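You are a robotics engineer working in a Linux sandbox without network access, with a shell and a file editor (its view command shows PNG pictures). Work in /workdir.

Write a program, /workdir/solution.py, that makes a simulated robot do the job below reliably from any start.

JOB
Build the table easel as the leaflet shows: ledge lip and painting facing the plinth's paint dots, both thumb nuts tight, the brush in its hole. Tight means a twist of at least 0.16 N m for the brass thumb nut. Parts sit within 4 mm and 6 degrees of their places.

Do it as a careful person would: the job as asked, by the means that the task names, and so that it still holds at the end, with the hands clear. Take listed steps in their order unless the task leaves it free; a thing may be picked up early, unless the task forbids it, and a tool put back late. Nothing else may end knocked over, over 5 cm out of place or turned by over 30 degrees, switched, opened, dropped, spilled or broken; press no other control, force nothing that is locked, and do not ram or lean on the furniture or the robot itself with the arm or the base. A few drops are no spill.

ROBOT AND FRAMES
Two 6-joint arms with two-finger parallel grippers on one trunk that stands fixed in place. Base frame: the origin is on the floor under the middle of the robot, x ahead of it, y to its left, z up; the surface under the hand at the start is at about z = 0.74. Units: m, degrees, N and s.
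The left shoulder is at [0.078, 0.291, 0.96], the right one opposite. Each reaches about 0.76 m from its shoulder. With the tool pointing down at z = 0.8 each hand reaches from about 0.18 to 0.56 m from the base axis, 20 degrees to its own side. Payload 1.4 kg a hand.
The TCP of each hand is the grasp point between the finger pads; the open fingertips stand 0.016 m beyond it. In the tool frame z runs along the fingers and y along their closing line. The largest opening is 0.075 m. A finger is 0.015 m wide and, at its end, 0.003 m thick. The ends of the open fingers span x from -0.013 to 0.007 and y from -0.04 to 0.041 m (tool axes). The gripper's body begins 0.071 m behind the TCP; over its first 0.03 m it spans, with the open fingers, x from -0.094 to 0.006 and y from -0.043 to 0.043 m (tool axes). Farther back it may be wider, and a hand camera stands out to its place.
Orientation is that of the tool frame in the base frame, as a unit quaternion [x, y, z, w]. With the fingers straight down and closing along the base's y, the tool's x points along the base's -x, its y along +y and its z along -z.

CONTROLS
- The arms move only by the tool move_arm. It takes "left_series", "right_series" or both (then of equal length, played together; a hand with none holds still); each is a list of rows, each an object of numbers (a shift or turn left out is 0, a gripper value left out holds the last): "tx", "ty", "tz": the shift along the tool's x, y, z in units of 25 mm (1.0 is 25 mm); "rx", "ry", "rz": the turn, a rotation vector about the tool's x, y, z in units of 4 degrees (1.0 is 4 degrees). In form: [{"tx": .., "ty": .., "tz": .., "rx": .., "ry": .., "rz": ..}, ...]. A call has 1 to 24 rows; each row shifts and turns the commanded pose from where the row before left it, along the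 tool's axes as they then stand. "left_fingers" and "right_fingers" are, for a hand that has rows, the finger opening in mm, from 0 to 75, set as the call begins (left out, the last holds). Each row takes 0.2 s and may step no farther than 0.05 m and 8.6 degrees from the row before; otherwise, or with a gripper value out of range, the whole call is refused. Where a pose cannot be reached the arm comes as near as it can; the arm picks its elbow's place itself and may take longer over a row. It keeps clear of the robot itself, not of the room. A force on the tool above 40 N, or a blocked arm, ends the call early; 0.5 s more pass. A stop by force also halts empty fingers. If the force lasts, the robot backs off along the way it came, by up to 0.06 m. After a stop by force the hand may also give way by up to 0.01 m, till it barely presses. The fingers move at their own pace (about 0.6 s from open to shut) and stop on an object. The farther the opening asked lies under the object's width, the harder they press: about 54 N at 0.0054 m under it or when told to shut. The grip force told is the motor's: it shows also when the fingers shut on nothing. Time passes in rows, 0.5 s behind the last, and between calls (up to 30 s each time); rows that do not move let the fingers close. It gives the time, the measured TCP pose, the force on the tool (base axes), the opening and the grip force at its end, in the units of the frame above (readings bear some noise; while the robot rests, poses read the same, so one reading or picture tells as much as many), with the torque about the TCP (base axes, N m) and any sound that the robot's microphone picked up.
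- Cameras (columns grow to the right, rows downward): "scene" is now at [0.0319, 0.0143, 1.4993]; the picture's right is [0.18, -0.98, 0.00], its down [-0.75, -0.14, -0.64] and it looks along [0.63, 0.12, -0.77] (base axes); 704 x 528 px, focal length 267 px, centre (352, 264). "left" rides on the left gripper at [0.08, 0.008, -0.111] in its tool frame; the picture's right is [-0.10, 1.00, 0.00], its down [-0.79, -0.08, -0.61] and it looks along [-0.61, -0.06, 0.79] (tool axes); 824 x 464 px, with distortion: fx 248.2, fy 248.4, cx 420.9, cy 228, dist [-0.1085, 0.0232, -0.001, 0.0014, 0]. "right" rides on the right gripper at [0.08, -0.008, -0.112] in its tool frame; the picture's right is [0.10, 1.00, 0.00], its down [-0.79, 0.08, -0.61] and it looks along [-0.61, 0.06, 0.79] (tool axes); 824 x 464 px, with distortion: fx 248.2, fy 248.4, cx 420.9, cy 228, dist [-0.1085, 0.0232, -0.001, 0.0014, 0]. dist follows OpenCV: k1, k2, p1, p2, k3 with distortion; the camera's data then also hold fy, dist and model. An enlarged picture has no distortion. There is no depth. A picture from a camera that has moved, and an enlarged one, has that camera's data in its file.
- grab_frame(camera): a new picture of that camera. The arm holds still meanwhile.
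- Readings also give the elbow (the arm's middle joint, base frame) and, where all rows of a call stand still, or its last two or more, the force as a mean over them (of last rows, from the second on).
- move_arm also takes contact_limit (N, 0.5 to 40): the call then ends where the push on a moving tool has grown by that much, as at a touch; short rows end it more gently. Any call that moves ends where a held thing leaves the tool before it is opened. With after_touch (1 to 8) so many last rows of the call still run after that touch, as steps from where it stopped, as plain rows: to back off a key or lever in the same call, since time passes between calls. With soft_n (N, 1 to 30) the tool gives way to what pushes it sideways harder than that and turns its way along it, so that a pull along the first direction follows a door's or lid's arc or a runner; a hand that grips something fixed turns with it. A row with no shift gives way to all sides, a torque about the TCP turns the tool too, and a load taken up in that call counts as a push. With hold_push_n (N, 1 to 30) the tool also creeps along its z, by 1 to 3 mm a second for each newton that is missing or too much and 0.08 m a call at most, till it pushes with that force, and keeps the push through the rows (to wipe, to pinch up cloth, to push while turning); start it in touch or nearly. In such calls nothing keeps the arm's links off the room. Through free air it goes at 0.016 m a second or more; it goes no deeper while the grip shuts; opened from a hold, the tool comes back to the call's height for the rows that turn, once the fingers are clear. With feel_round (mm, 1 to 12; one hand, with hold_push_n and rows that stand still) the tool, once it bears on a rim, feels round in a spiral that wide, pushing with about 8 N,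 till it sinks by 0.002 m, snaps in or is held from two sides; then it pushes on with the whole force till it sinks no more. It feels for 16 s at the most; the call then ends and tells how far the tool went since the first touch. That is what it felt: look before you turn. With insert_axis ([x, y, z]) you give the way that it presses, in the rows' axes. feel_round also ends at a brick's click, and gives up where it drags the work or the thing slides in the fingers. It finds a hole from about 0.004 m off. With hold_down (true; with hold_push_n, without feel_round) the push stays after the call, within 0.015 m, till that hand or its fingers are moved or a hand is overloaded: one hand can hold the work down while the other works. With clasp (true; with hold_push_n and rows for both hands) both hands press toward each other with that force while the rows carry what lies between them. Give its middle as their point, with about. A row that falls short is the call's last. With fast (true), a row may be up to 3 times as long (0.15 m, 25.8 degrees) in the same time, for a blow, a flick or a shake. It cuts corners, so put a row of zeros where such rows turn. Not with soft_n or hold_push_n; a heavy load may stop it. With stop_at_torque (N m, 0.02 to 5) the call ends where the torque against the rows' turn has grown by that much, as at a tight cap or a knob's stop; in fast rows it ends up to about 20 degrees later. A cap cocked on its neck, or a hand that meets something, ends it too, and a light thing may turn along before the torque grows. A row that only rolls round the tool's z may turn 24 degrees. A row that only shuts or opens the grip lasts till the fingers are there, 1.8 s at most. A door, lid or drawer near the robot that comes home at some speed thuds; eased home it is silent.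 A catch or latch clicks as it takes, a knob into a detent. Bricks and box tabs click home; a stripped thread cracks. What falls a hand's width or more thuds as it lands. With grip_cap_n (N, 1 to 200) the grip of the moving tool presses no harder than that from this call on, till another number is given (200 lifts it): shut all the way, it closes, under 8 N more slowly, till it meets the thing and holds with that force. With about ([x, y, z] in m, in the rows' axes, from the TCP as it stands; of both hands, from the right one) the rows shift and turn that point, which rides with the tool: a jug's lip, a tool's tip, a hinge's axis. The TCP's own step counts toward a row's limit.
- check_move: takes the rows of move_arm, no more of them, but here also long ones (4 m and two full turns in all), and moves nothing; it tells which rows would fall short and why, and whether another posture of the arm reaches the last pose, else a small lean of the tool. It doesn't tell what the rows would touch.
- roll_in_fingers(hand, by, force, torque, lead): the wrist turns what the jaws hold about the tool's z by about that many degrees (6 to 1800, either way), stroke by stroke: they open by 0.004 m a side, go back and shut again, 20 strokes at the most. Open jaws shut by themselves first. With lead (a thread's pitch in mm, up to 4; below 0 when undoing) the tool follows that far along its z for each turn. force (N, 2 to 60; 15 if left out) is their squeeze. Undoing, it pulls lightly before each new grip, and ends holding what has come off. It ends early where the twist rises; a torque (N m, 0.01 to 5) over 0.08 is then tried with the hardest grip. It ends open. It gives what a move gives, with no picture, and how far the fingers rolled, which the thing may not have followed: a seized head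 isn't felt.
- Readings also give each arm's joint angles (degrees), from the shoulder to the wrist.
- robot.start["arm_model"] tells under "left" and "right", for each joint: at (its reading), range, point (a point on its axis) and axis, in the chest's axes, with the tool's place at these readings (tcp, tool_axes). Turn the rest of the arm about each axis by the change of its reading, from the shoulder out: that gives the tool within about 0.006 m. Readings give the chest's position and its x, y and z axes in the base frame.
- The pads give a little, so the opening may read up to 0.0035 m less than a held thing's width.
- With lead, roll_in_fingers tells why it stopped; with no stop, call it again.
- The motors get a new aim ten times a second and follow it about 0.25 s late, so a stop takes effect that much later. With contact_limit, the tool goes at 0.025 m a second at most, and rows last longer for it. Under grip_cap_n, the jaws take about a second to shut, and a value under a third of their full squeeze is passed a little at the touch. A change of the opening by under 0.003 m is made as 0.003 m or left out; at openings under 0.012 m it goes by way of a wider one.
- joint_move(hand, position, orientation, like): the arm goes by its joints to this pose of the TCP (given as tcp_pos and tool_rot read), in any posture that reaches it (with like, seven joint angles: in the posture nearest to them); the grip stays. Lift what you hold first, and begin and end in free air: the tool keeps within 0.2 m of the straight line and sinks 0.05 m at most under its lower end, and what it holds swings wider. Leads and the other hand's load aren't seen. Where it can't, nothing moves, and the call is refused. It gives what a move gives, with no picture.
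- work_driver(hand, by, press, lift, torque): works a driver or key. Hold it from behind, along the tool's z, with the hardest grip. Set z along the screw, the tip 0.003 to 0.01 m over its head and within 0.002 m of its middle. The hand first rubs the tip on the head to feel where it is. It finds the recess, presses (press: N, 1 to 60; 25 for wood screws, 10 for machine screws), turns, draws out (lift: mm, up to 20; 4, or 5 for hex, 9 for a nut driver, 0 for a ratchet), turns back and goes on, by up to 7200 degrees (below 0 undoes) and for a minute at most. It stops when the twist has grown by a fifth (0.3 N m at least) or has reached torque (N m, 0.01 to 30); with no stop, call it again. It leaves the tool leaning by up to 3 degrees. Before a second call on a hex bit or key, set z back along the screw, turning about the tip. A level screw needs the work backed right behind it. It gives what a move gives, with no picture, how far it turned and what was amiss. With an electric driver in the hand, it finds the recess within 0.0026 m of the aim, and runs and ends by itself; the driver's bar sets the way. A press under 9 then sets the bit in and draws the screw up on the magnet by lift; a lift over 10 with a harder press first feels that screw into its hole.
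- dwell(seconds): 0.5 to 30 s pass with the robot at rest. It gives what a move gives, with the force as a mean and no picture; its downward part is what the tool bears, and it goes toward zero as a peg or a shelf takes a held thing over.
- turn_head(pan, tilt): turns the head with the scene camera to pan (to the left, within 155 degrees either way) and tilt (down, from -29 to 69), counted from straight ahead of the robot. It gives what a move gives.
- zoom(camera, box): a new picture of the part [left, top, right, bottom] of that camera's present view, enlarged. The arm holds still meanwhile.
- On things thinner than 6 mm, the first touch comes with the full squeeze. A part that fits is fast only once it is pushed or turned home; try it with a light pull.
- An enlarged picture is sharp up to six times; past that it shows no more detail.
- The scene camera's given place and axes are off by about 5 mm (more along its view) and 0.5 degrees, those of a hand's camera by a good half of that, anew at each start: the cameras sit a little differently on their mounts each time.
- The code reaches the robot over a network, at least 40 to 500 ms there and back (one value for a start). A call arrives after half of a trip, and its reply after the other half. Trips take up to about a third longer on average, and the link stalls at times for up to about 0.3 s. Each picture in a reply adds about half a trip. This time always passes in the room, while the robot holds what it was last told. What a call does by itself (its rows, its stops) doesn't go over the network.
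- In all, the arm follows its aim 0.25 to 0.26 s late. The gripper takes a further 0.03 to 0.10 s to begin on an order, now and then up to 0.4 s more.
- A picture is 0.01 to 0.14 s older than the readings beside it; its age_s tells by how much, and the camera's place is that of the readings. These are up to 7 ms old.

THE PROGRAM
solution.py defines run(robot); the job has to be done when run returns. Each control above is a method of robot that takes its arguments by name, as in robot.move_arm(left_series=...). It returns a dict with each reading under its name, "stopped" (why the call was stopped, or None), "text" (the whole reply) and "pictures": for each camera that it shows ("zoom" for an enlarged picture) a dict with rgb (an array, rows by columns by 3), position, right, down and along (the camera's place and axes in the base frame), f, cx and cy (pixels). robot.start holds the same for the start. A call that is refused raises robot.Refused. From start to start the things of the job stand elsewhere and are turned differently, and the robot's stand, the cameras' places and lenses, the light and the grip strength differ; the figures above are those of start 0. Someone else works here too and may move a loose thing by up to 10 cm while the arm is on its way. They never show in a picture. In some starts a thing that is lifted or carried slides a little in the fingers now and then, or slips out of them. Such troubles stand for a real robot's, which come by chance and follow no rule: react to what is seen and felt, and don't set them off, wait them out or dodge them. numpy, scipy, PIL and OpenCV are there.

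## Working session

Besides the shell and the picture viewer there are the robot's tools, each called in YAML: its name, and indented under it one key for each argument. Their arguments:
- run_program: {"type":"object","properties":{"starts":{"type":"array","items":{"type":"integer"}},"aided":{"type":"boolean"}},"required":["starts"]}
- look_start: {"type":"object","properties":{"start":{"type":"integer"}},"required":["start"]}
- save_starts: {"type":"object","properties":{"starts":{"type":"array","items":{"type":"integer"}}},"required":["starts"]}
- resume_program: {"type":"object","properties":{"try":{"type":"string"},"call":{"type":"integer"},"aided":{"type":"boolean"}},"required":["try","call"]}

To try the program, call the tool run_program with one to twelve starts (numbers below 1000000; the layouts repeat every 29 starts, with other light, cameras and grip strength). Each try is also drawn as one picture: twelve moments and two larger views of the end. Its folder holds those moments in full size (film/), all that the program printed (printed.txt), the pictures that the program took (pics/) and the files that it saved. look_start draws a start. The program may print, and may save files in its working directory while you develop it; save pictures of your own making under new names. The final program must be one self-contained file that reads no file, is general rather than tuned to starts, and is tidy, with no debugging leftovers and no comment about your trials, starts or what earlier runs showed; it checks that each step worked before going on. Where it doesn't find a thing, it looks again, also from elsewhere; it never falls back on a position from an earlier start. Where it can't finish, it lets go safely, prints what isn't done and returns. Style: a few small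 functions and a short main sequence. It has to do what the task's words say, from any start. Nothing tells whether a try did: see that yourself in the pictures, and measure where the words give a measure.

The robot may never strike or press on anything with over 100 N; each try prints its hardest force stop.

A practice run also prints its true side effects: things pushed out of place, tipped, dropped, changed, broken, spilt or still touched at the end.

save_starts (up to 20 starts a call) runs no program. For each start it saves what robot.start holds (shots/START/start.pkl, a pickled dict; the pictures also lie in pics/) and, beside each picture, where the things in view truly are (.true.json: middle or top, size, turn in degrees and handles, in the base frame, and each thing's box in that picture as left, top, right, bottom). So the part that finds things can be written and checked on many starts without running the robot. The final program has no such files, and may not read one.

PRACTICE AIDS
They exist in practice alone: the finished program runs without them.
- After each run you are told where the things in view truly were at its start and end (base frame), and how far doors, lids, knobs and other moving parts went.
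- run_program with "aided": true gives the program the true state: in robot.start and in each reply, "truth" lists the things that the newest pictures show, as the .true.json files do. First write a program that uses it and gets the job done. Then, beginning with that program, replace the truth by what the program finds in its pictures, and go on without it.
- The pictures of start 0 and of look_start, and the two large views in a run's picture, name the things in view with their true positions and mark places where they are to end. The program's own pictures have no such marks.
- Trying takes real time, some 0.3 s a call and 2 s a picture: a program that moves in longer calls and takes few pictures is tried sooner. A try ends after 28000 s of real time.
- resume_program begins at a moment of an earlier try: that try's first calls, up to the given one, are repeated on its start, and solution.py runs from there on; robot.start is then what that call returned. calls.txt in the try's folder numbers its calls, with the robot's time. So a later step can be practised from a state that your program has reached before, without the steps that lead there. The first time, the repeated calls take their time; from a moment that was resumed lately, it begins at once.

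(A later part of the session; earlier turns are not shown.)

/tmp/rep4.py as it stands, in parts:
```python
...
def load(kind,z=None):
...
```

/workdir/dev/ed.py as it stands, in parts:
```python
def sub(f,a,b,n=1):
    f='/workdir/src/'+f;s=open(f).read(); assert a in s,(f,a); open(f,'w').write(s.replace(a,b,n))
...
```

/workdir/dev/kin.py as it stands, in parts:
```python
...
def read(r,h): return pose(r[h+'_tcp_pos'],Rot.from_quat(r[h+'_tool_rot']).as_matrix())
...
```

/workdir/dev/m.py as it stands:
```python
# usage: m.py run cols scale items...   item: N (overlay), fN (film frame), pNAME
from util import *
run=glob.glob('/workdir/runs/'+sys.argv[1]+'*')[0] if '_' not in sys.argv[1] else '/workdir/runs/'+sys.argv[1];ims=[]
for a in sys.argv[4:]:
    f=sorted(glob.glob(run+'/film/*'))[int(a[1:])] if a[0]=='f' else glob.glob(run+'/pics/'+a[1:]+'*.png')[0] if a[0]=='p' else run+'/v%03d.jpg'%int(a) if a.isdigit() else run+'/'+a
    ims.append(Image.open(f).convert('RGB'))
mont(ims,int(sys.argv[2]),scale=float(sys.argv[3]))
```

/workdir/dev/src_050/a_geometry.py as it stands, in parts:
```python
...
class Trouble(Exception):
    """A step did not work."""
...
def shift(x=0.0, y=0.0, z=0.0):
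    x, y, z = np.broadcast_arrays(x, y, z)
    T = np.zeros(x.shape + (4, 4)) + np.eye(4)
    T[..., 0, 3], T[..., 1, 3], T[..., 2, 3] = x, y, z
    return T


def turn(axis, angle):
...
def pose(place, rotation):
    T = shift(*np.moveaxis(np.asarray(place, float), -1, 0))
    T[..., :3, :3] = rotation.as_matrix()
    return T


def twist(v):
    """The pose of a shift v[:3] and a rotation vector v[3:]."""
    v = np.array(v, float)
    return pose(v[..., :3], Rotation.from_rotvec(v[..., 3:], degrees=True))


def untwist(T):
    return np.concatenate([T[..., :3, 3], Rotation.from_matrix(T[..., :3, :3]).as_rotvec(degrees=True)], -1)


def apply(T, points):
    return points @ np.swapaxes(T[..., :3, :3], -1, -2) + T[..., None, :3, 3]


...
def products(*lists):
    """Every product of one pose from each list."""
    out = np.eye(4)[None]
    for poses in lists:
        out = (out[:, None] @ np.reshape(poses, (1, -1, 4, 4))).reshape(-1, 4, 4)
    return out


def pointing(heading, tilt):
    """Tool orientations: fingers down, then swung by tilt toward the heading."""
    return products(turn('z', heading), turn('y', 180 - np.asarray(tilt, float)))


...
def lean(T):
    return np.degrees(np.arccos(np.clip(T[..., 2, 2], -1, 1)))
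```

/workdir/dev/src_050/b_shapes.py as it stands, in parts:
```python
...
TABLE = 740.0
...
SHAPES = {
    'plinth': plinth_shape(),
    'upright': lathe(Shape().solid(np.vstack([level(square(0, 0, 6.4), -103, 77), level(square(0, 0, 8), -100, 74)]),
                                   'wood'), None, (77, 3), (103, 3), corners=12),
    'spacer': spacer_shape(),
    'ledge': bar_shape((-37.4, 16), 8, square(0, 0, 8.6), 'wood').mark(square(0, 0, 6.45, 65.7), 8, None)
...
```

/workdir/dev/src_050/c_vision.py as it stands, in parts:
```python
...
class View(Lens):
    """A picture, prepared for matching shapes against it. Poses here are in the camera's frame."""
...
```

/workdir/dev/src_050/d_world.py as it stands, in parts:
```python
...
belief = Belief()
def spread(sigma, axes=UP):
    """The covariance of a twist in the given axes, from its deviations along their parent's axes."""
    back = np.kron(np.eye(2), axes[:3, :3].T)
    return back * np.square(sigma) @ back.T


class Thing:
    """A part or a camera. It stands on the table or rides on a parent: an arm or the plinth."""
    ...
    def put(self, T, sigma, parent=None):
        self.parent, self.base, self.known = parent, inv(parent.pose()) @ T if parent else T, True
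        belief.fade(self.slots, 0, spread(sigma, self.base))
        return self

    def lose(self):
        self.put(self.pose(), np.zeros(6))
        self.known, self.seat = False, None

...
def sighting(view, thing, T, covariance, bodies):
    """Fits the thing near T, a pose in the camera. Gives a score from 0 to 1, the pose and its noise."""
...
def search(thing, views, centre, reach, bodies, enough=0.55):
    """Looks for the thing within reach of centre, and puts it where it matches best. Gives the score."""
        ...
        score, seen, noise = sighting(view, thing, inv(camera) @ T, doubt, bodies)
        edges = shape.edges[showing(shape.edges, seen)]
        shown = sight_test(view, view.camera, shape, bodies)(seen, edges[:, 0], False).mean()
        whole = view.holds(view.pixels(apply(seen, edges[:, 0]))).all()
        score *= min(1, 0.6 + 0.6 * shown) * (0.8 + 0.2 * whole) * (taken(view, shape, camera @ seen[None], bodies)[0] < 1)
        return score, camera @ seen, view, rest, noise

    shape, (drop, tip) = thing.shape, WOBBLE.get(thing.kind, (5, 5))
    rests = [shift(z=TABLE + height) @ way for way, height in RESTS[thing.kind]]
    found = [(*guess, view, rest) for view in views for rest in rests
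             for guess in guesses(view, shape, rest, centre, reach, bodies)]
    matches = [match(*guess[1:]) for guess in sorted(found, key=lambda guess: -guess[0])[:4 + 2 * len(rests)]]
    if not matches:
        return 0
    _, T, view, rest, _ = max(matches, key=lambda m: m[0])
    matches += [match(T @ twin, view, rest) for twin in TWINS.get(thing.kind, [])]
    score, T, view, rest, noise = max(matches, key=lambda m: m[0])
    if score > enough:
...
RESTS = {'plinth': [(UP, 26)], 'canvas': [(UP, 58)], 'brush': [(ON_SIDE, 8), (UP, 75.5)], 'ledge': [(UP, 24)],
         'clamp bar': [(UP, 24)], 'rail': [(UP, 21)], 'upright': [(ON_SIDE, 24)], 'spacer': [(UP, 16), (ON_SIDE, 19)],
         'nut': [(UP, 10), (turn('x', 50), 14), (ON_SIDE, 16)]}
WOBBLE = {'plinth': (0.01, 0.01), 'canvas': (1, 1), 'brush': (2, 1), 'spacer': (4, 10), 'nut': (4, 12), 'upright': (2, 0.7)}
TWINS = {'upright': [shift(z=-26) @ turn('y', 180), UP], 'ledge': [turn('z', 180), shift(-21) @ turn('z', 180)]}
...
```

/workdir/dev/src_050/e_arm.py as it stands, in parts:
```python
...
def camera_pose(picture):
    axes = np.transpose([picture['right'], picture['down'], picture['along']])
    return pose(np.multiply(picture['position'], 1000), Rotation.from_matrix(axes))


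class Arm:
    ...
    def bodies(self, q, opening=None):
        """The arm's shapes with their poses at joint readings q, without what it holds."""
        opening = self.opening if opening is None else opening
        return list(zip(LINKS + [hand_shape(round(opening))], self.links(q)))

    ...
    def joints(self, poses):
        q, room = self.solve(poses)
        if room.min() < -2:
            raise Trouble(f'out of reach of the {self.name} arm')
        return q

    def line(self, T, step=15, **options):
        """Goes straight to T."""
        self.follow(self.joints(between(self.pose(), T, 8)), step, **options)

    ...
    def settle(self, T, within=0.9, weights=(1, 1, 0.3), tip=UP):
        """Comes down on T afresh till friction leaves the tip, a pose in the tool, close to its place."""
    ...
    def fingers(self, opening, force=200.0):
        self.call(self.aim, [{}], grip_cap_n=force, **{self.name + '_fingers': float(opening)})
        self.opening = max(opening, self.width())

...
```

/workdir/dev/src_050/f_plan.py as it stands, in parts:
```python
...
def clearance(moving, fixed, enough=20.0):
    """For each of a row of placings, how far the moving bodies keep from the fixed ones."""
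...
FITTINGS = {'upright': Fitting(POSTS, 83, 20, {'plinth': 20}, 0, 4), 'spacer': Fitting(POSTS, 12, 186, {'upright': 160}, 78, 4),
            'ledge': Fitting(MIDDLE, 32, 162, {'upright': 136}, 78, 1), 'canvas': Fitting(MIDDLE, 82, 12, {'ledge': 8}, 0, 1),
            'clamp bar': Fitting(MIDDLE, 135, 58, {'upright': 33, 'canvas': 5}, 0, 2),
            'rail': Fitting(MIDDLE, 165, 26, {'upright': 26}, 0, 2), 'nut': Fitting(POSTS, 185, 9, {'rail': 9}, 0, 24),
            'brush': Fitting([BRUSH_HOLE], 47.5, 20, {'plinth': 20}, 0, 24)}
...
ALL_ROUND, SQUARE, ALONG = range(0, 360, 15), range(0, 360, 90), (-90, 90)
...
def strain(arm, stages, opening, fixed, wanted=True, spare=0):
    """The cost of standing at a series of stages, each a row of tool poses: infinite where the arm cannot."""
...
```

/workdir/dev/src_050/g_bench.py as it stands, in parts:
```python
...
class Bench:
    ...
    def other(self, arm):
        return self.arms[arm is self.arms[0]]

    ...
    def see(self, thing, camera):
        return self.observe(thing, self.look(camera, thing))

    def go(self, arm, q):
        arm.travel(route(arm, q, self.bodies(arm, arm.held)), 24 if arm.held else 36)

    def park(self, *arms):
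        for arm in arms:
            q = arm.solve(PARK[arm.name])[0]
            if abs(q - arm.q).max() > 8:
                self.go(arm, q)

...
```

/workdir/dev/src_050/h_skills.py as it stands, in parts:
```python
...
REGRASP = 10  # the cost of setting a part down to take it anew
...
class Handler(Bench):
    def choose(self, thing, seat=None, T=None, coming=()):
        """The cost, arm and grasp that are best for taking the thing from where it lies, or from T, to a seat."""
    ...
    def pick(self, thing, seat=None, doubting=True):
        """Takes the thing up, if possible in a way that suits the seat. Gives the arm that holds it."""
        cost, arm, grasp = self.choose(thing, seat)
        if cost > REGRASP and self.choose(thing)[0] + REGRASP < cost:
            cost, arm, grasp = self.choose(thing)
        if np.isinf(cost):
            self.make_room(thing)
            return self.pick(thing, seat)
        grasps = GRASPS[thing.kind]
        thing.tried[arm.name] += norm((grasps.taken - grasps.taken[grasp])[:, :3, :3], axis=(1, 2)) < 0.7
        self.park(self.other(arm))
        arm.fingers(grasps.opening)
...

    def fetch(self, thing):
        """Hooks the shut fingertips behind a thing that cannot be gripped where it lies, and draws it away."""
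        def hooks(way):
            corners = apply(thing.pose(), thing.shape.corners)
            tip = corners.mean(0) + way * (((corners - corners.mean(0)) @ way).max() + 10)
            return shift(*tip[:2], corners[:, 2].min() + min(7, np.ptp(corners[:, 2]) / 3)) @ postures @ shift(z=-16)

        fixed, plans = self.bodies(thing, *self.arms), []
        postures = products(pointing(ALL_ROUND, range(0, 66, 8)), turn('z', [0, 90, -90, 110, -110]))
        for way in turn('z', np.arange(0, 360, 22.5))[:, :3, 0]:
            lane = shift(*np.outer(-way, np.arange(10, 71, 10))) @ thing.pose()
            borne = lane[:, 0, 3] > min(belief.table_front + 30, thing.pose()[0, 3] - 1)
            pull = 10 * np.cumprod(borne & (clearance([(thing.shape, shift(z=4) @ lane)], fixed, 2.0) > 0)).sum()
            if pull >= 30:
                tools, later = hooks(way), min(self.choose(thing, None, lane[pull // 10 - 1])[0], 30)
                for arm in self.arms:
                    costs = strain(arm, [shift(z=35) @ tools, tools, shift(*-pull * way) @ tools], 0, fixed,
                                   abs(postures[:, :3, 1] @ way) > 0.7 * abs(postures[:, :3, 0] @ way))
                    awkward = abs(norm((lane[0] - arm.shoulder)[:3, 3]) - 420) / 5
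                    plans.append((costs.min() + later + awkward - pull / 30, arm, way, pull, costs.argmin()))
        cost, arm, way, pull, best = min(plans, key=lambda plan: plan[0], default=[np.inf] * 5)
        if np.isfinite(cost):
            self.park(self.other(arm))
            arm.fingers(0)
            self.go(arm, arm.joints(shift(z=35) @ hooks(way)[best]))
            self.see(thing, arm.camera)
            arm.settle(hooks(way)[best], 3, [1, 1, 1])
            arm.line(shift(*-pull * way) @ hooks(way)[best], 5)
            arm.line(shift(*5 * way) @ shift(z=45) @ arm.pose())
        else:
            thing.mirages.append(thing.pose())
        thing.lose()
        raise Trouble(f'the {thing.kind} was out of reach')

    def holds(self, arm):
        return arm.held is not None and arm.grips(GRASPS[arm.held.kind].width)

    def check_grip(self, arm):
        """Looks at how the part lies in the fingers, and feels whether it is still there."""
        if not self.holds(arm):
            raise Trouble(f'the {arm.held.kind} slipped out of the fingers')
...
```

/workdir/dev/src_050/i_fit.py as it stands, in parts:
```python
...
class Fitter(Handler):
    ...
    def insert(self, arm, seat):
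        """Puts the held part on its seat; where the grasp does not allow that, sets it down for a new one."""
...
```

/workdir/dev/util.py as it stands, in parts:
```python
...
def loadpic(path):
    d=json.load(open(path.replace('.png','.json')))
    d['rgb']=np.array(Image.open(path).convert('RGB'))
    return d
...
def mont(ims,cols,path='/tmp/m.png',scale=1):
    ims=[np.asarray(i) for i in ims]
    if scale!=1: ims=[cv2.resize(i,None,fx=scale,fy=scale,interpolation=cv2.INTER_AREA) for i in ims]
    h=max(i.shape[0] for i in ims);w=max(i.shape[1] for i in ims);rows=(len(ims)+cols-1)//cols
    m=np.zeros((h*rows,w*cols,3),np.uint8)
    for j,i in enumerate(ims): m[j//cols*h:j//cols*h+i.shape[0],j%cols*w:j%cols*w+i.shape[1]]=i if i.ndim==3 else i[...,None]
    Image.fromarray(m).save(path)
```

```bash
cd /workdir/dev; cat > pt.py <<'E'
# usage: pt.py run t0 t1 [cols scale] -> montage of the program's pictures in that time
from util import *
from PIL import ImageDraw
run='/workdir/runs/'+sys.argv[1]
pics=[p for p in sorted(glob.glob(run+'/pics/*.png'),key=lambda p:int(p.split('/')[-1].split('_')[0])) if not p.split('/')[-1].startswith('000')]
calls=[l.split() for l in open(run+'/calls.txt') if 'zoom' in l or 'grab' in l]
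ims=[]
for p,c in zip(pics,calls):
    if float(sys.argv[2])<=float(c[1])<=float(sys.argv[3]):
        im=Image.open(p).convert('RGB').resize((704,440)); ImageDraw.Draw(im).text((5,5),'%s %ss %s'%(c[0],c[1],p.split('/')[-1]),fill=(255,0,255),font_size=30); ims.append(im)
print(len(pics),len(calls),len(ims))
ims=ims[::int(sys.argv[6]) if len(sys.argv)>6 else 1]
mont(ims,int(sys.argv[4]),scale=float(sys.argv[5]))
E
python3 pt.py 050_start296 560 735 5 0.4 2; cp /tmp/m.png /tmp/m1.png
```

```text
618 618 38
```

View /tmp/m1.png

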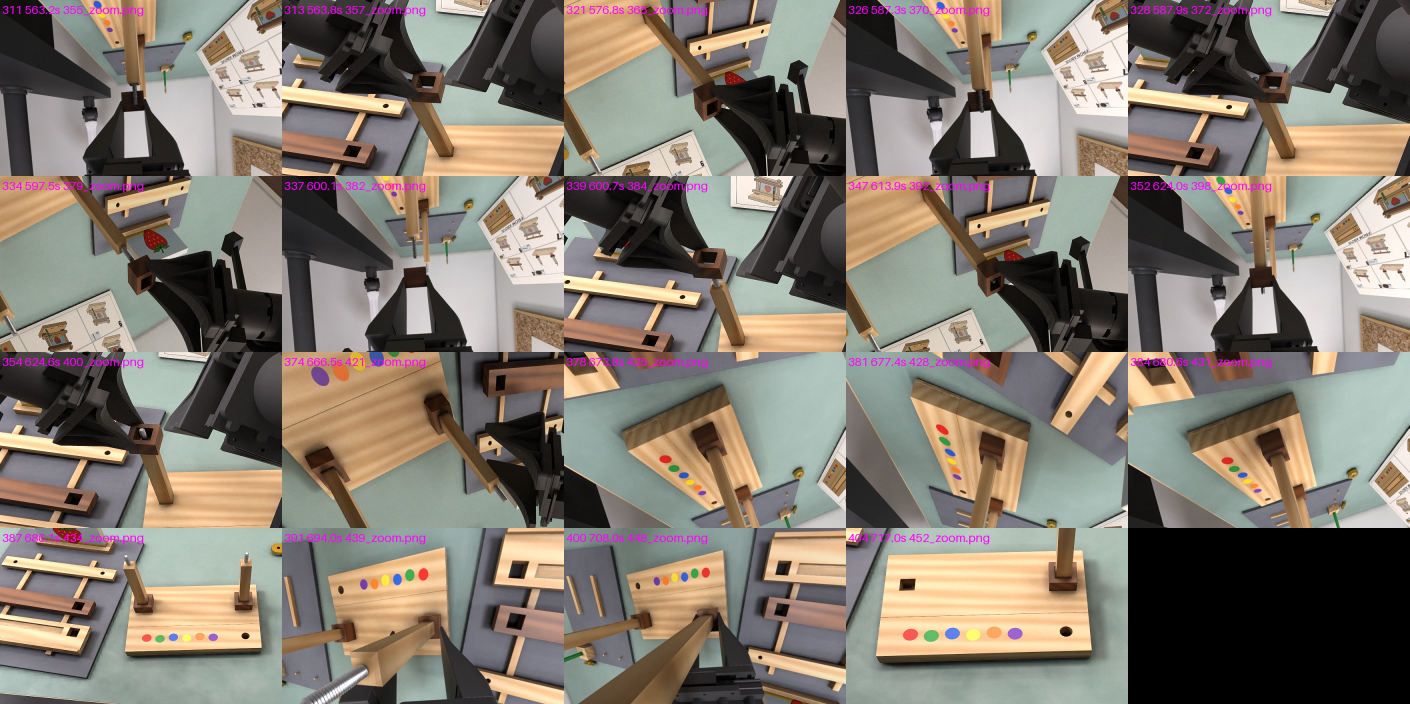

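```bash
cd /workdir/dev; python3 pt.py 050_start296 666 695 4 0.55 1; cp /tmp/m.png /tmp/m1.png; python3 pt.py 050_start314 0 1 4 0.55 1 2>/dev/null; tail -3 ../runs/050_start314/calls.txt; ls ../runs/050_start314/film ../runs/050_start300/film; python3 m.py 050_start314 2 1 f11; cp /tmp/m.png /tmp/m2.png
```

```text
618 618 12
285 285 0
592 1064.8 s move_arm
593 1065.0 s grab_frame
594 1068.6 s move_arm
../runs/050_start300/film:
00_0s.png
01_33s.png
02_81s.png
03_121s.png
04_190s.png
05_269s.png
06_423s.png
07_585s.png
08_725s.png
09_851s.png
10_1049s.png
11_1220s.png

../runs/050_start314/film:
00_0s.png
01_38s.png
02_74s.png
03_113s.png
04_165s.png
05_241s.png
06_379s.png
07_527s.png
08_685s.png
09_805s.png
10_946s.png
11_1069s.png
```

View /tmp/m1.png

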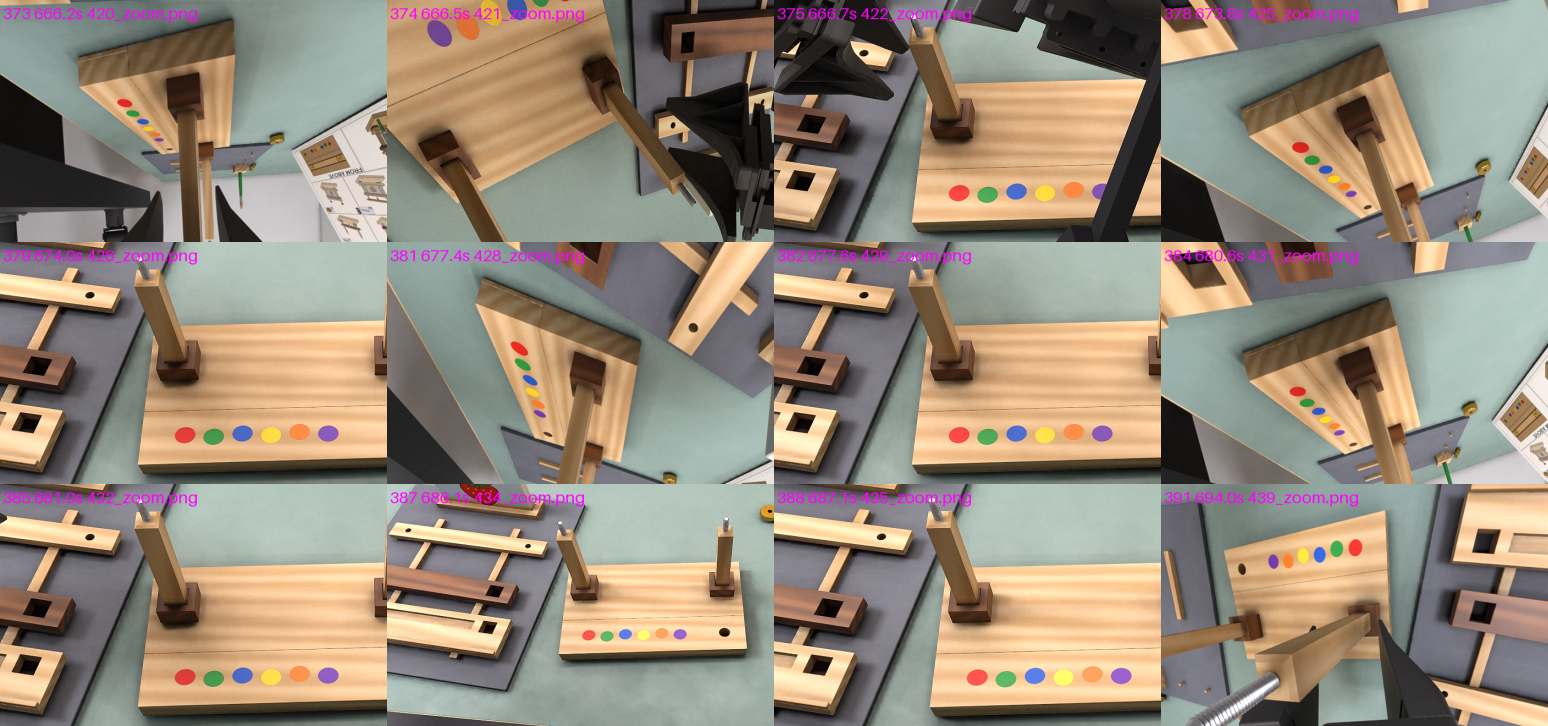

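```bash
cd /workdir/dev; python3 pt.py 050_start314 380 640 5 0.42 1 >/dev/null; python3 - <<'E'
import glob
run='/workdir/runs/050_start314'
calls=[l.split() for l in open(run+'/calls.txt')]
print(' '.join(c[0]+':'+c[1]+c[3][0] for c in calls if 640<float(c[1])<800))
E
python3 pt.py 050_start314 690 760 5 0.42 1; cp /tmp/m.png /tmp/m1.png; cat su.py
```

```text
366:646.0m 367:646.1g 368:650.9m 369:651.0g 370:651.9z 371:657.1m 372:660.4m 373:660.5g 374:663.0m 375:663.1g 376:666.0m 377:666.1g 378:668.7m 379:668.8g 380:671.3m 381:671.5g 382:674.4m 383:674.6g 384:677.9m 385:678.0z 386:678.7z 387:679.0z 388:679.3z 389:679.6z 390:685.1m 391:685.3g 392:688.3m 393:688.5g 394:691.8m 395:691.9g 396:694.9m 397:695.1g 398:698.3m 399:698.5g 400:701.9m 401:702.1g 402:705.4m 403:705.5g 404:710.0m 405:710.2g 406:715.4m 407:715.5g 408:721.0m 409:724.4m 410:724.6g 411:727.0m 412:727.1g 413:730.2m 414:730.4g 415:733.5m 416:733.6g 417:736.8m 418:737.0g 419:740.1m 420:740.2g 421:744.1m 422:744.3z 423:745.0z 424:745.2z 425:745.5z 426:745.7z 427:751.4m 428:751.6g 429:752.2z 430:755.4m 431:755.6g 432:758.7m 433:758.8g 434:759.5z 435:761.9m 436:764.4m 437:764.5z 438:765.6g 439:771.4m 440:771.6z 441:772.5z 442:772.8z 443:773.0z 444:773.5z 445:777.3m 446:777.5g 447:780.8m 448:780.9g 449:784.2m 450:784.3g 451:787.4m 452:787.5g 453:791.4m 454:791.5g 455:795.2m 456:795.4g 457:798.6m 458:798.8g
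285 285 23
# offline survey on the saved tiles of runs
from p1 import *
import off
class Fake:
    def __init__(s,run,n):
        ps=sorted(glob.glob(run+'/pics/*.png'),key=lambda f:int(f.split('/')[-1].split('_')[0]))
        s.start=dict(pickle.load(open('/workdir/shots/%d/start.pkl'%(n%29),'rb')));s.start['pictures']={k:loadpic(run+'/pics/000_%s.png'%k) for k in('scene','left','right')}
        s.pics=[loadpic(p) for p in ps[3:26] if 'zoom' in p];s.pics=[p for p in s.pics if norm(np.subtract(p['position'],s.start['pictures']['scene']['position']))<.01]
        s.whole=loadpic(next(p for p in ps[3:] if 'scene' in p));s.n=0
    def grab_frame(s,camera): return {'pictures':{'scene':s.whole}}
    def zoom(s,camera,box):
        s.n+=1
        if s.n<=4: return {'pictures':{'zoom':s.pics[s.n-1]}}
        W=s.whole;k=704/(box[2]-box[0]);out=dict(W,f=W['f']*k,cx=(W['cx']-box[0]+.5)*k-.5,cy=(W['cy']-box[1]+.5)*k-.5);im=np.zeros((528,704,3),np.uint8)
        for p in sorted([W]+s.pics,key=lambda p:p['f']):
            a=p['f']/out['f'];M=np.array([[a,0,p['cx']-a*out['cx']],[0,a,p['cy']-a*out['cy']]])
            w=cv2.warpAffine(p['rgb'],M,(704,528),flags=cv2.INTER_CUBIC|cv2.WARP_INVERSE_MAP,borderMode=cv2.BORDER_REPLICATE);m=cv2.warpAffine(np.ones((528,704),np.uint8),M,(704,528),flags=cv2.INTER_NEAREST|cv2.WARP_INVERSE_MAP)>0
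            im[m]=w[m]
        return {'pictures':{'zoom':dict(out,rgb=im)}}
class B(Bench):
    def park(s,*arms):
        for a in arms: a.q=a.solve(PARK[a.name])[0]
    def observe(s,t,*a,**k):
        r=super().observe(t,*a,**k)
        if t.kind=='leaflet': s.note='leaf %.2f %s'%(r,np.r_[t.pose()[:2,3],yaw(t.pose())].round())
        return r
bad=0
for run in sorted(sum([glob.glob('/workdir/runs/%s*'%a) for a in sys.argv[1:]],[])):
    n=int(run.split('start')[-1]);belief.__init__();b=B(Fake(run,n));b.survey();W=layout(n%29)[1];out=[]
    for t in b.parts:
        true=[T for k,T in W if k==t.kind];d=min([norm((t.pose()-T)[:2,3]) for T in true],default=-1)
        if not t.known: out.append('no '+t.kind)
        elif d>15 and len(true)==PARTS.count(t.kind): out.append('%s off %d %s'%(t.kind,d,t.pose()[:3,3].round()))
    bad+=len(out)
    if out or os.environ.get('V'): print(run[-12:],b.note,out,flush=True)
print('bad',bad)
```

View /tmp/m1.png

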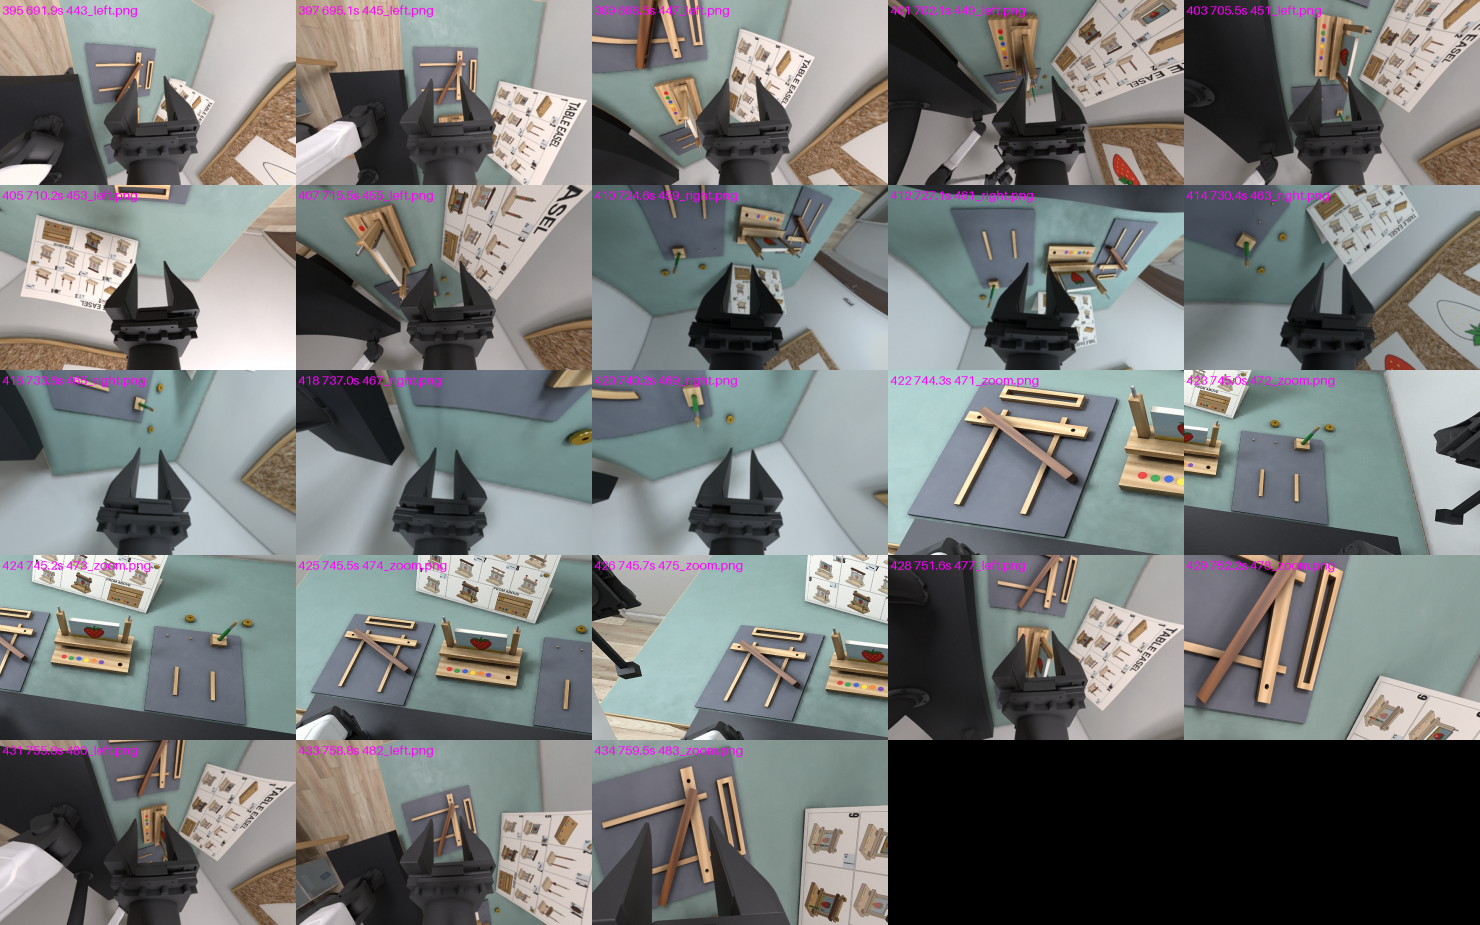

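```bash
cd /workdir/dev; export OMP_NUM_THREADS=1 OPENBLAS_NUM_THREADS=1; cat p1.py | head -30; cat off.py | head -30; cat build.sh tidy.sh; cat > t296.py <<'E'
from p1 import *
run='/workdir/runs/050_start296/pics/'
def view(n):
    p=loadpic(glob.glob(run+'%03d_*.png'%n)[0]); cam=Thing('scene').put(camera_pose(p),np.zeros(6)); return View(p,cam)
pl=Thing('plinth'); v=view(434); print(search(pl,[v],(380,0),300,[]), untwist(pl.pose()))
P=pl.pose()
for n in (420,421,422,425,426,428,429,431,432,434,435):
    v=view(n); C=v.camera.pose(); sc=norm(C[:3,3]-view(434).camera.pose()[:3,3])<5
    Q=P
    if not sc:
        ups=[(SHAPES['upright'],P@s,2.5) for s in FITTINGS['upright'].seats]
        d=spread([8,8,8,3,3,3]); E=inv(C)@P
        J=np.array([untwist(inv(E)@inv(twist(e*1e-3))@E)/1e-3 for e in np.eye(6)]).T
        best=max((sighting(v,pl,E,J@d@J.T,ups) for _ in range(25)),key=lambda s:s[0]); Q=C@best[1]; print('   plinth %.2f'%best[0],end='')
    sp=Thing('spacer'); seat=FITTINGS['spacer'].seats[0]
    B=[(SHAPES['upright'],Q@s,2.5) for s in FITTINGS['upright'].seats]+[(SHAPES['plinth'],Q,1)]
    for _ in range(2):
        s,T,N=sighting(v,sp,inv(C)@Q@seat,spread([1.5,1.5,1.5,1.5,1.5,2]),B)
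        print(n,'scene' if sc else 'hand','%.2f'%s,untwist(inv(Q@seat)@C@T),end=' | ')
    print()
E
time python3 t296.py
```

```text
from off import *
class R: pass
def layout(s):
    S=pickle.load(open(f'../shots/{s}/start.pkl','rb'));ts=[]
    for f in glob.glob(f'../shots/{s}/pics/*.true.json'):
        d=json.load(open(f));ts+=d if isinstance(d,list) else d['things']
    tr=[]
    for t in truth(ts):
        if not any(t[0]==u[0] and norm(t[1][:3,3]-u[1][:3,3])<3 for u in tr): tr.append(t)
    W=[[k,T] for k,T,t in tr]
    g=lambda k:[T for a,T in W if a==k]
    if not g('plinth'): W.append(['plinth',shift(425,95,766)])
    for w in W:
        if w[0]=='upright': w[1]=shift(*w[1][:3,3])@turn('z',yaw(g('upright board')[0]) if g('upright board') else 0)@turn('x',90)
    P=g('plinth')[0]
    W+=[['room',shift(P[0,3],P[1,3],740)],['deck',np.eye(4)]]
    if not g('leaflet'): W.append(['leaflet',shift(P[0,3]+310,P[1,3],740)])
    return S,W
STEPS=[('upright',shift(25,85,80),40),('upright',shift(25,-85,80),40),('spacer',shift(25,85,12),190),('spacer',shift(25,-85,12),190),('ledge',shift(25,0,32),166),('canvas',shift(25,0,84),20),('clamp bar',shift(25,0,136),62),('rail',shift(25,0,166),30),('nut',shift(25,85,178.5),20),('nut',shift(25,-85,178.5),20),('brush',shift(-45,-85,44.5),35)]
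SYM={'upright':range(0,360,90),'spacer':range(0,360,90),'clamp bar':(0,180),'rail':(0,180),'nut':range(0,360,30),'brush':range(0,360,30)}
if __name__=='__main__':
  X=float(sys.argv[1])
  for s in map(int,sys.argv[2:]):
    S,W=layout(s);belief.__init__();r=R();r.start=S;arms=[Arm(r,h) for h in('left','right')]
    pl=[w for w in W if w[0]=='plinth'][0];line='%d (%d %d)'%(s,*pl[1][:2,3]);pl[1]=shift(min(X,pl[1][0,3]),pl[1][1,3],766);t0=time.time()
    loose=[w for w in W if w[0] in GRASPS]
    for k,G,above in STEPS:
        c=[w for w in loose if w[0]==k]
        if not c: line+=' | %s -'%k[:3];W.append([k,pl[1]@G]);continue
        w=max(c,key=lambda w:w[1][1,3]-w[1][0,3]*.3);loose=[v for v in loose if v is not w]
from util import *
import time
for f in sorted(glob.glob('/workdir/src/[a-y]_*.py')): exec(compile(open(f).read(),f,'exec'))
def campose(p): return pose(np.array(p['position'])*1000,Rotation.from_matrix(np.array([p['right'],p['down'],p['along']]).T))
KIND={'assembly leaflet':'leaflet','easel plinth':'plinth','easel upright':'upright','square spacer':'spacer','easel ledge':'ledge','painted canvas':'canvas','grooved clamp bar':'clamp bar','top rail':'rail','brass thumb nut':'nut','chubby brush':'brush','ledge board':'bar board','upright board':'upright board'}
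def truth(ts):
    out=[]
    for t in ts:
        k=KIND.get(t['name'])
        if not k: continue
        c=np.array(t['centre'])*1000;T=shift(*c)@turn('z',t['yaw']+90)
        if k=='plinth': T=T@shift(z=13)
        if k=='ledge': T=T@shift(11,0,-2)
        if 'board' in k: T[2,3]=740;T=T@(shift(131) if 'bar' in k else shift(120,-60))
        if k=='upright': T=T@turn('x',90)
        out.append((k,T,t))
    return out
def draw(im,view,shape,T,col=(255,0,255),s=1):
    e=shape.edges[showing(shape.edges,T)];e=e[~shape.hides(inv(T)[:3,3],e[:,0],-.3)]
    for x,y in (view.pixels(apply(T,e[:,0]))+.5)*s-.5:
        if abs(x)+abs(y)<9999: cv2.circle(im,(int(x*16),int(y*16)),10,col,-1,cv2.LINE_AA,4)
def sight(view,shape):
    def f(T,pts,own=True):
        ok=view.holds(view.pixels(apply(T,pts)))
        return ok&~shape.hides(inv(T)[:3,3],pts,-.3) if own else ok
    return f
#!/bin/bash
cd /workdir/src; cat [a-y]_*.py z_debug.py ${1:+../dev/$1} > ../solution.py; python3 -m py_compile ../solution.py && wc -l ../solution.py
#!/bin/bash
cd /workdir/src; cat [a-y]_*.py > ../solution.py; python3 -m py_compile ../solution.py && wc -l ../solution.py
0.8066299807111672 [360.84 101.75 766.    -0.    -0.     7.72]
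   plinth 0.66420 hand 0.91 [ 0.42  0.05 -0.16 -0.05  0.29 -0.01] | 420 hand 0.92 [ 0.42  0.05 -0.15 -0.06  0.31 -0.01] | 
   plinth 0.70421 hand 0.82 [ 0.26 -0.24  0.04 -0.73  0.41  0.32] | 421 hand 0.82 [ 0.26 -0.25  0.04 -0.73  0.42  0.32] | 
422 scene 0.94 [ 0.05 -0.44 -0.03 -0.46  0.79  0.43] | 422 scene 0.94 [ 0.04 -0.44 -0.03 -0.47  0.81  0.44] | 
   plinth 0.67425 hand 0.98 [ 0.31  0.39  0.18 -0.09  0.29 -0.05] | 425 hand 0.98 [ 0.31  0.38  0.18 -0.08  0.28 -0.05] | 
426 scene 0.95 [ 0.12 -0.42 -0.01 -0.44  0.76  0.37] | 426 scene 0.95 [ 0.12 -0.42 -0.01 -0.43  0.75  0.37] | 
   plinth 0.79428 hand 0.94 [ 0.34  0.39  0.07 -0.26  0.12 -0.15] | 428 hand 0.93 [ 0.34  0.38  0.07 -0.26  0.11 -0.15] | 
429 scene 0.93 [ 0.08 -0.43  0.02 -0.33  0.59  0.42] | 429 scene 0.91 [ 0.09 -0.43  0.03 -0.32  0.57  0.41] | 
   plinth 0.74431 hand 0.94 [ 0.39  0.32  0.07 -0.12  0.21 -0.01] | 431 hand 0.95 [ 0.39  0.33  0.07 -0.11  0.22  0.  ] | 
432 scene 0.94 [ 0.13 -0.41 -0.01 -0.39  0.66  0.37] | 432 scene 0.94 [ 0.13 -0.41 -0.01 -0.39  0.66  0.37] | 
434 scene 0.95 [ 0.3  -0.27  0.07 -0.59  0.04  0.51] | 434 scene 0.95 [ 0.3  -0.27  0.07 -0.59  0.04  0.51] | 
435 scene 0.95 [ 0.18 -0.39  0.02 -0.36  0.31  0.41] | 435 scene 0.94 [ 0.18 -0.39  0.03 -0.33  0.3   0.41] | 
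real	0m14.687s
user	0m13.787s
sys	0m0.192s
```

```bash
cd /workdir/src; export OMP_NUM_THREADS=1 OPENBLAS_NUM_THREADS=1; python3 - <<'E'
import sys; sys.path.insert(0,'/workdir/dev')
from ed import *
# ---- bars on edge
sub('d_world.py',"""    rests = [shift(z=TABLE + height) @ way for way, height in RESTS[thing.kind]]
""","""    rests = [shift(z=TABLE + height) @ way for way, height in RESTS[thing.kind] + ON_EDGE.get(thing.kind, []) * thing.fallen]
""")
sub('d_world.py',"""WOBBLE = {""","""ON_EDGE = {'clamp bar': [(turn('y', 90), 32)], 'rail': [(turn('y', 90), 28)], 'ledge': [(turn('y', 90), 32), (turn('y', -90), 53)]}
WOBBLE = {""")
s=open('h_skills.py').read()
a=s.index("    def fetch(self, thing):"); b=s.index("    def holds(self, arm):")
s=s[:a]+'''    def fetch(self, thing):
        """Draws a thing that cannot be gripped where it lies to a better place."""
        fixed, draws = self.bodies(thing, *self.arms), []
        for way in turn('z', np.arange(0, 360, 22.5))[:, :3, 0]:
            lane = shift(*np.outer(-way, np.arange(10, 71, 10))) @ thing.pose()
            borne = lane[:, 0, 3] > min(belief.table_front + 30, thing.pose()[0, 3] - 1)
            pull = 10 * np.cumprod(borne & (clearance([(thing.shape, shift(z=4) @ lane)], fixed, 2.0) > 0)).sum()
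            if pull >= 30:
                draws.append((way, pull, min(self.choose(thing, None, lane[pull // 10 - 1])[0], 30) - pull / 30))
        self.hook(thing, draws, lambda heights: heights.min() + min(7, np.ptp(heights) / 3))
        raise Trouble(f'the {thing.kind} was out of reach')

    def tip_over(self, thing):
        """Pushes at the top of a bar that stands on its edge, if possible so that it comes to lie right side up."""
        way = thing.pose()[:3, 2] * [1, 1, 0]
        self.hook(thing, [(way, 36, 0), (-way, 36, 8)], lambda heights: heights.mean() + 6)
        raise Trouble(f'the {thing.kind} stood on its edge')

    def hook(self, thing, draws, height):
        """Sets the shut fingertips behind the thing and makes the best of the draws: each a side, a length and a cost.
        The height of the fingertips follows from those of the thing's corners."""
        def hooks(way):
            corners = apply(thing.pose(), thing.shape.corners)
            tip = corners.mean(0) + way * (((corners - corners.mean(0)) @ way).max() + 10)
            return shift(*tip[:2], height(corners[:, 2])) @ postures @ shift(z=-16)

        fixed, plans = self.bodies(thing, *self.arms), []
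        postures = products(pointing(ALL_ROUND, range(0, 66, 8)), turn('z', [0, 90, -90, 110, -110]))
        for (way, pull, cost), arm in itertools.product(draws, self.arms):
            tools = hooks(way)
            costs = strain(arm, [shift(z=35) @ tools, tools, shift(*-pull * way) @ tools], 0, fixed,
                           abs(postures[:, :3, 1] @ way) > 0.7 * abs(postures[:, :3, 0] @ way))
            costs += np.maximum(0, postures[:, :3, 2] @ -way) * 5 * (thing.kind in ON_EDGE)
            awkward = abs(norm((thing.pose() - arm.shoulder)[:3, 3] - 10 * way) - 420) / 5
            plans.append((costs.min() + cost + awkward, arm, way, pull, costs.argmin()))
        cost, arm, way, pull, best = min(plans, key=lambda plan: plan[0], default=[np.inf] * 5)
        if np.isfinite(cost):
            self.park(self.other(arm))
            arm.fingers(0)
            self.go(arm, arm.joints(shift(z=35) @ hooks(way)[best]))
            self.see(thing, arm.camera)
            arm.settle(hooks(way)[best], 3, [1, 1, 1])
            arm.line(shift(*-pull * way) @ hooks(way)[best], 5)
            arm.line(shift(*5 * way) @ shift(z=45) @ arm.pose())
        else:
            thing.mirages.append(thing.pose())
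        thing.lose()

'''+s[b:]
open('h_skills.py','w').write(s)
sub('h_skills.py',"""        cost, arm, grasp = self.choose(thing, seat)
        if cost > REGRASP""","""        if thing.kind in ON_EDGE and lean(thing.pose()) > 45:
            self.tip_over(thing)
        cost, arm, grasp = self.choose(thing, seat)
        if cost > REGRASP""")
E
cd ../dev; cat > t296b.py <<'E'
from p1 import *
run='/workdir/runs/050_start296/pics/'
def view(f):
    p=loadpic(f); cam=Thing('scene').put(camera_pose(p),np.zeros(6)); return View(p,cam)
pl=Thing('plinth'); v=view(run+'434_zoom.png'); search(pl,[v],(380,0),300,[]); P=pl.pose(); C0=v.camera.pose()
for f in sorted(glob.glob(run+'*.png'))[::-1]:
    n=int(f.split('/')[-1][:3]) if f.split('/')[-1][3]=='_' else 9999
    if not 280<n<425: continue
    p=json.load(open(f[:-3]+'json'))
    if norm(np.array(p['position'])*1000-C0[:3,3])>5: continue
    v=view(f); C=v.camera.pose()
    b=max((sighting(v,pl,inv(C)@P,spread([4,4,.1,.1,.1,3]),[]) for _ in range(5)),key=lambda s:s[0])
    if b[0]>.4: P=C@b[1]
    print(n,'%.2f'%b[0],untwist(C@b[1])[[0,1,5]])
E
python3 t296b.py; awk '$2>440 && $2<600' ../runs/050_start314/calls.txt | awk '{printf "%s:%s%s ",$1,$2,substr($4,1,1)}'
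```

```text
422 0.72 [360.63 101.5    7.69]
400 0.64 [360.62 101.59   7.65]
393 0.69 [360.61 101.56   7.64]
384 0.65 [360.6  101.61   7.64]
380 0.64 [360.61 101.52   7.66]
372 0.65 [360.63 101.49   7.68]
366 0.65 [360.71 101.54   7.66]
357 0.64 [357.34  98.54   5.56]
347 0.61 [350.32  92.89   1.19]
338 0.55 [349.08  91.9    0.43]
323 0.64 [349.08  91.98   0.46]
318 0.65 [349.05  92.03   0.46]
314 0.63 [349.06  92.02   0.48]
306 0.38 [349.23  92.42   0.48]
292 0.75 [349.16  92.33   0.52]
243:446.2m 244:450.4m 245:450.6z 246:453.9m 247:454.9m 248:456.0m 249:458.4m 250:459.8m 251:465.5m 252:468.9m 253:469.1z 254:472.1m 255:472.3z 256:474.1m 257:476.2m 258:478.3m 259:479.9m 260:482.1m 261:482.3z 262:482.7z 263:487.0m 264:490.4m 265:490.5z 266:494.4m 267:494.6z 268:494.9z 269:495.2z 270:496.1z 271:496.4z 272:496.7z 273:499.1m 274:499.3z 275:499.5z 276:499.8z 277:502.7m 278:502.8z 279:503.1z 280:503.4z 281:506.3m 282:508.6m 283:510.8m 284:513.1m 285:515.3m 286:517.0m 287:518.1m 288:519.1m 289:521.6m 290:521.8z 291:522.1z 292:522.4z 293:526.7m 294:527.8m 295:532.1m 296:532.3z 297:534.4m 298:534.5z 299:536.3m 300:537.4m 301:539.6m 302:539.8z 303:540.2z 304:546.5m 305:551.4m 306:551.5z 307:555.6m 308:555.8z 309:556.1z 310:556.4z 311:558.2m 312:560.3m 313:562.4m 314:562.5z 315:562.8z 316:563.1z 317:565.7m 318:565.9z 319:566.1z 320:567.5m 321:568.6m 322:571.1m 323:571.2z 324:571.5z 325:571.8z 326:576.2m 327:577.2m 328:581.5m 329:585.0m 330:585.1z 331:587.2m 332:587.3z 333:589.2m 334:591.2m 335:592.8m 336:595.1m 337:595.2z 338:595.6z 339:598.4m 340:599.4m 
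```

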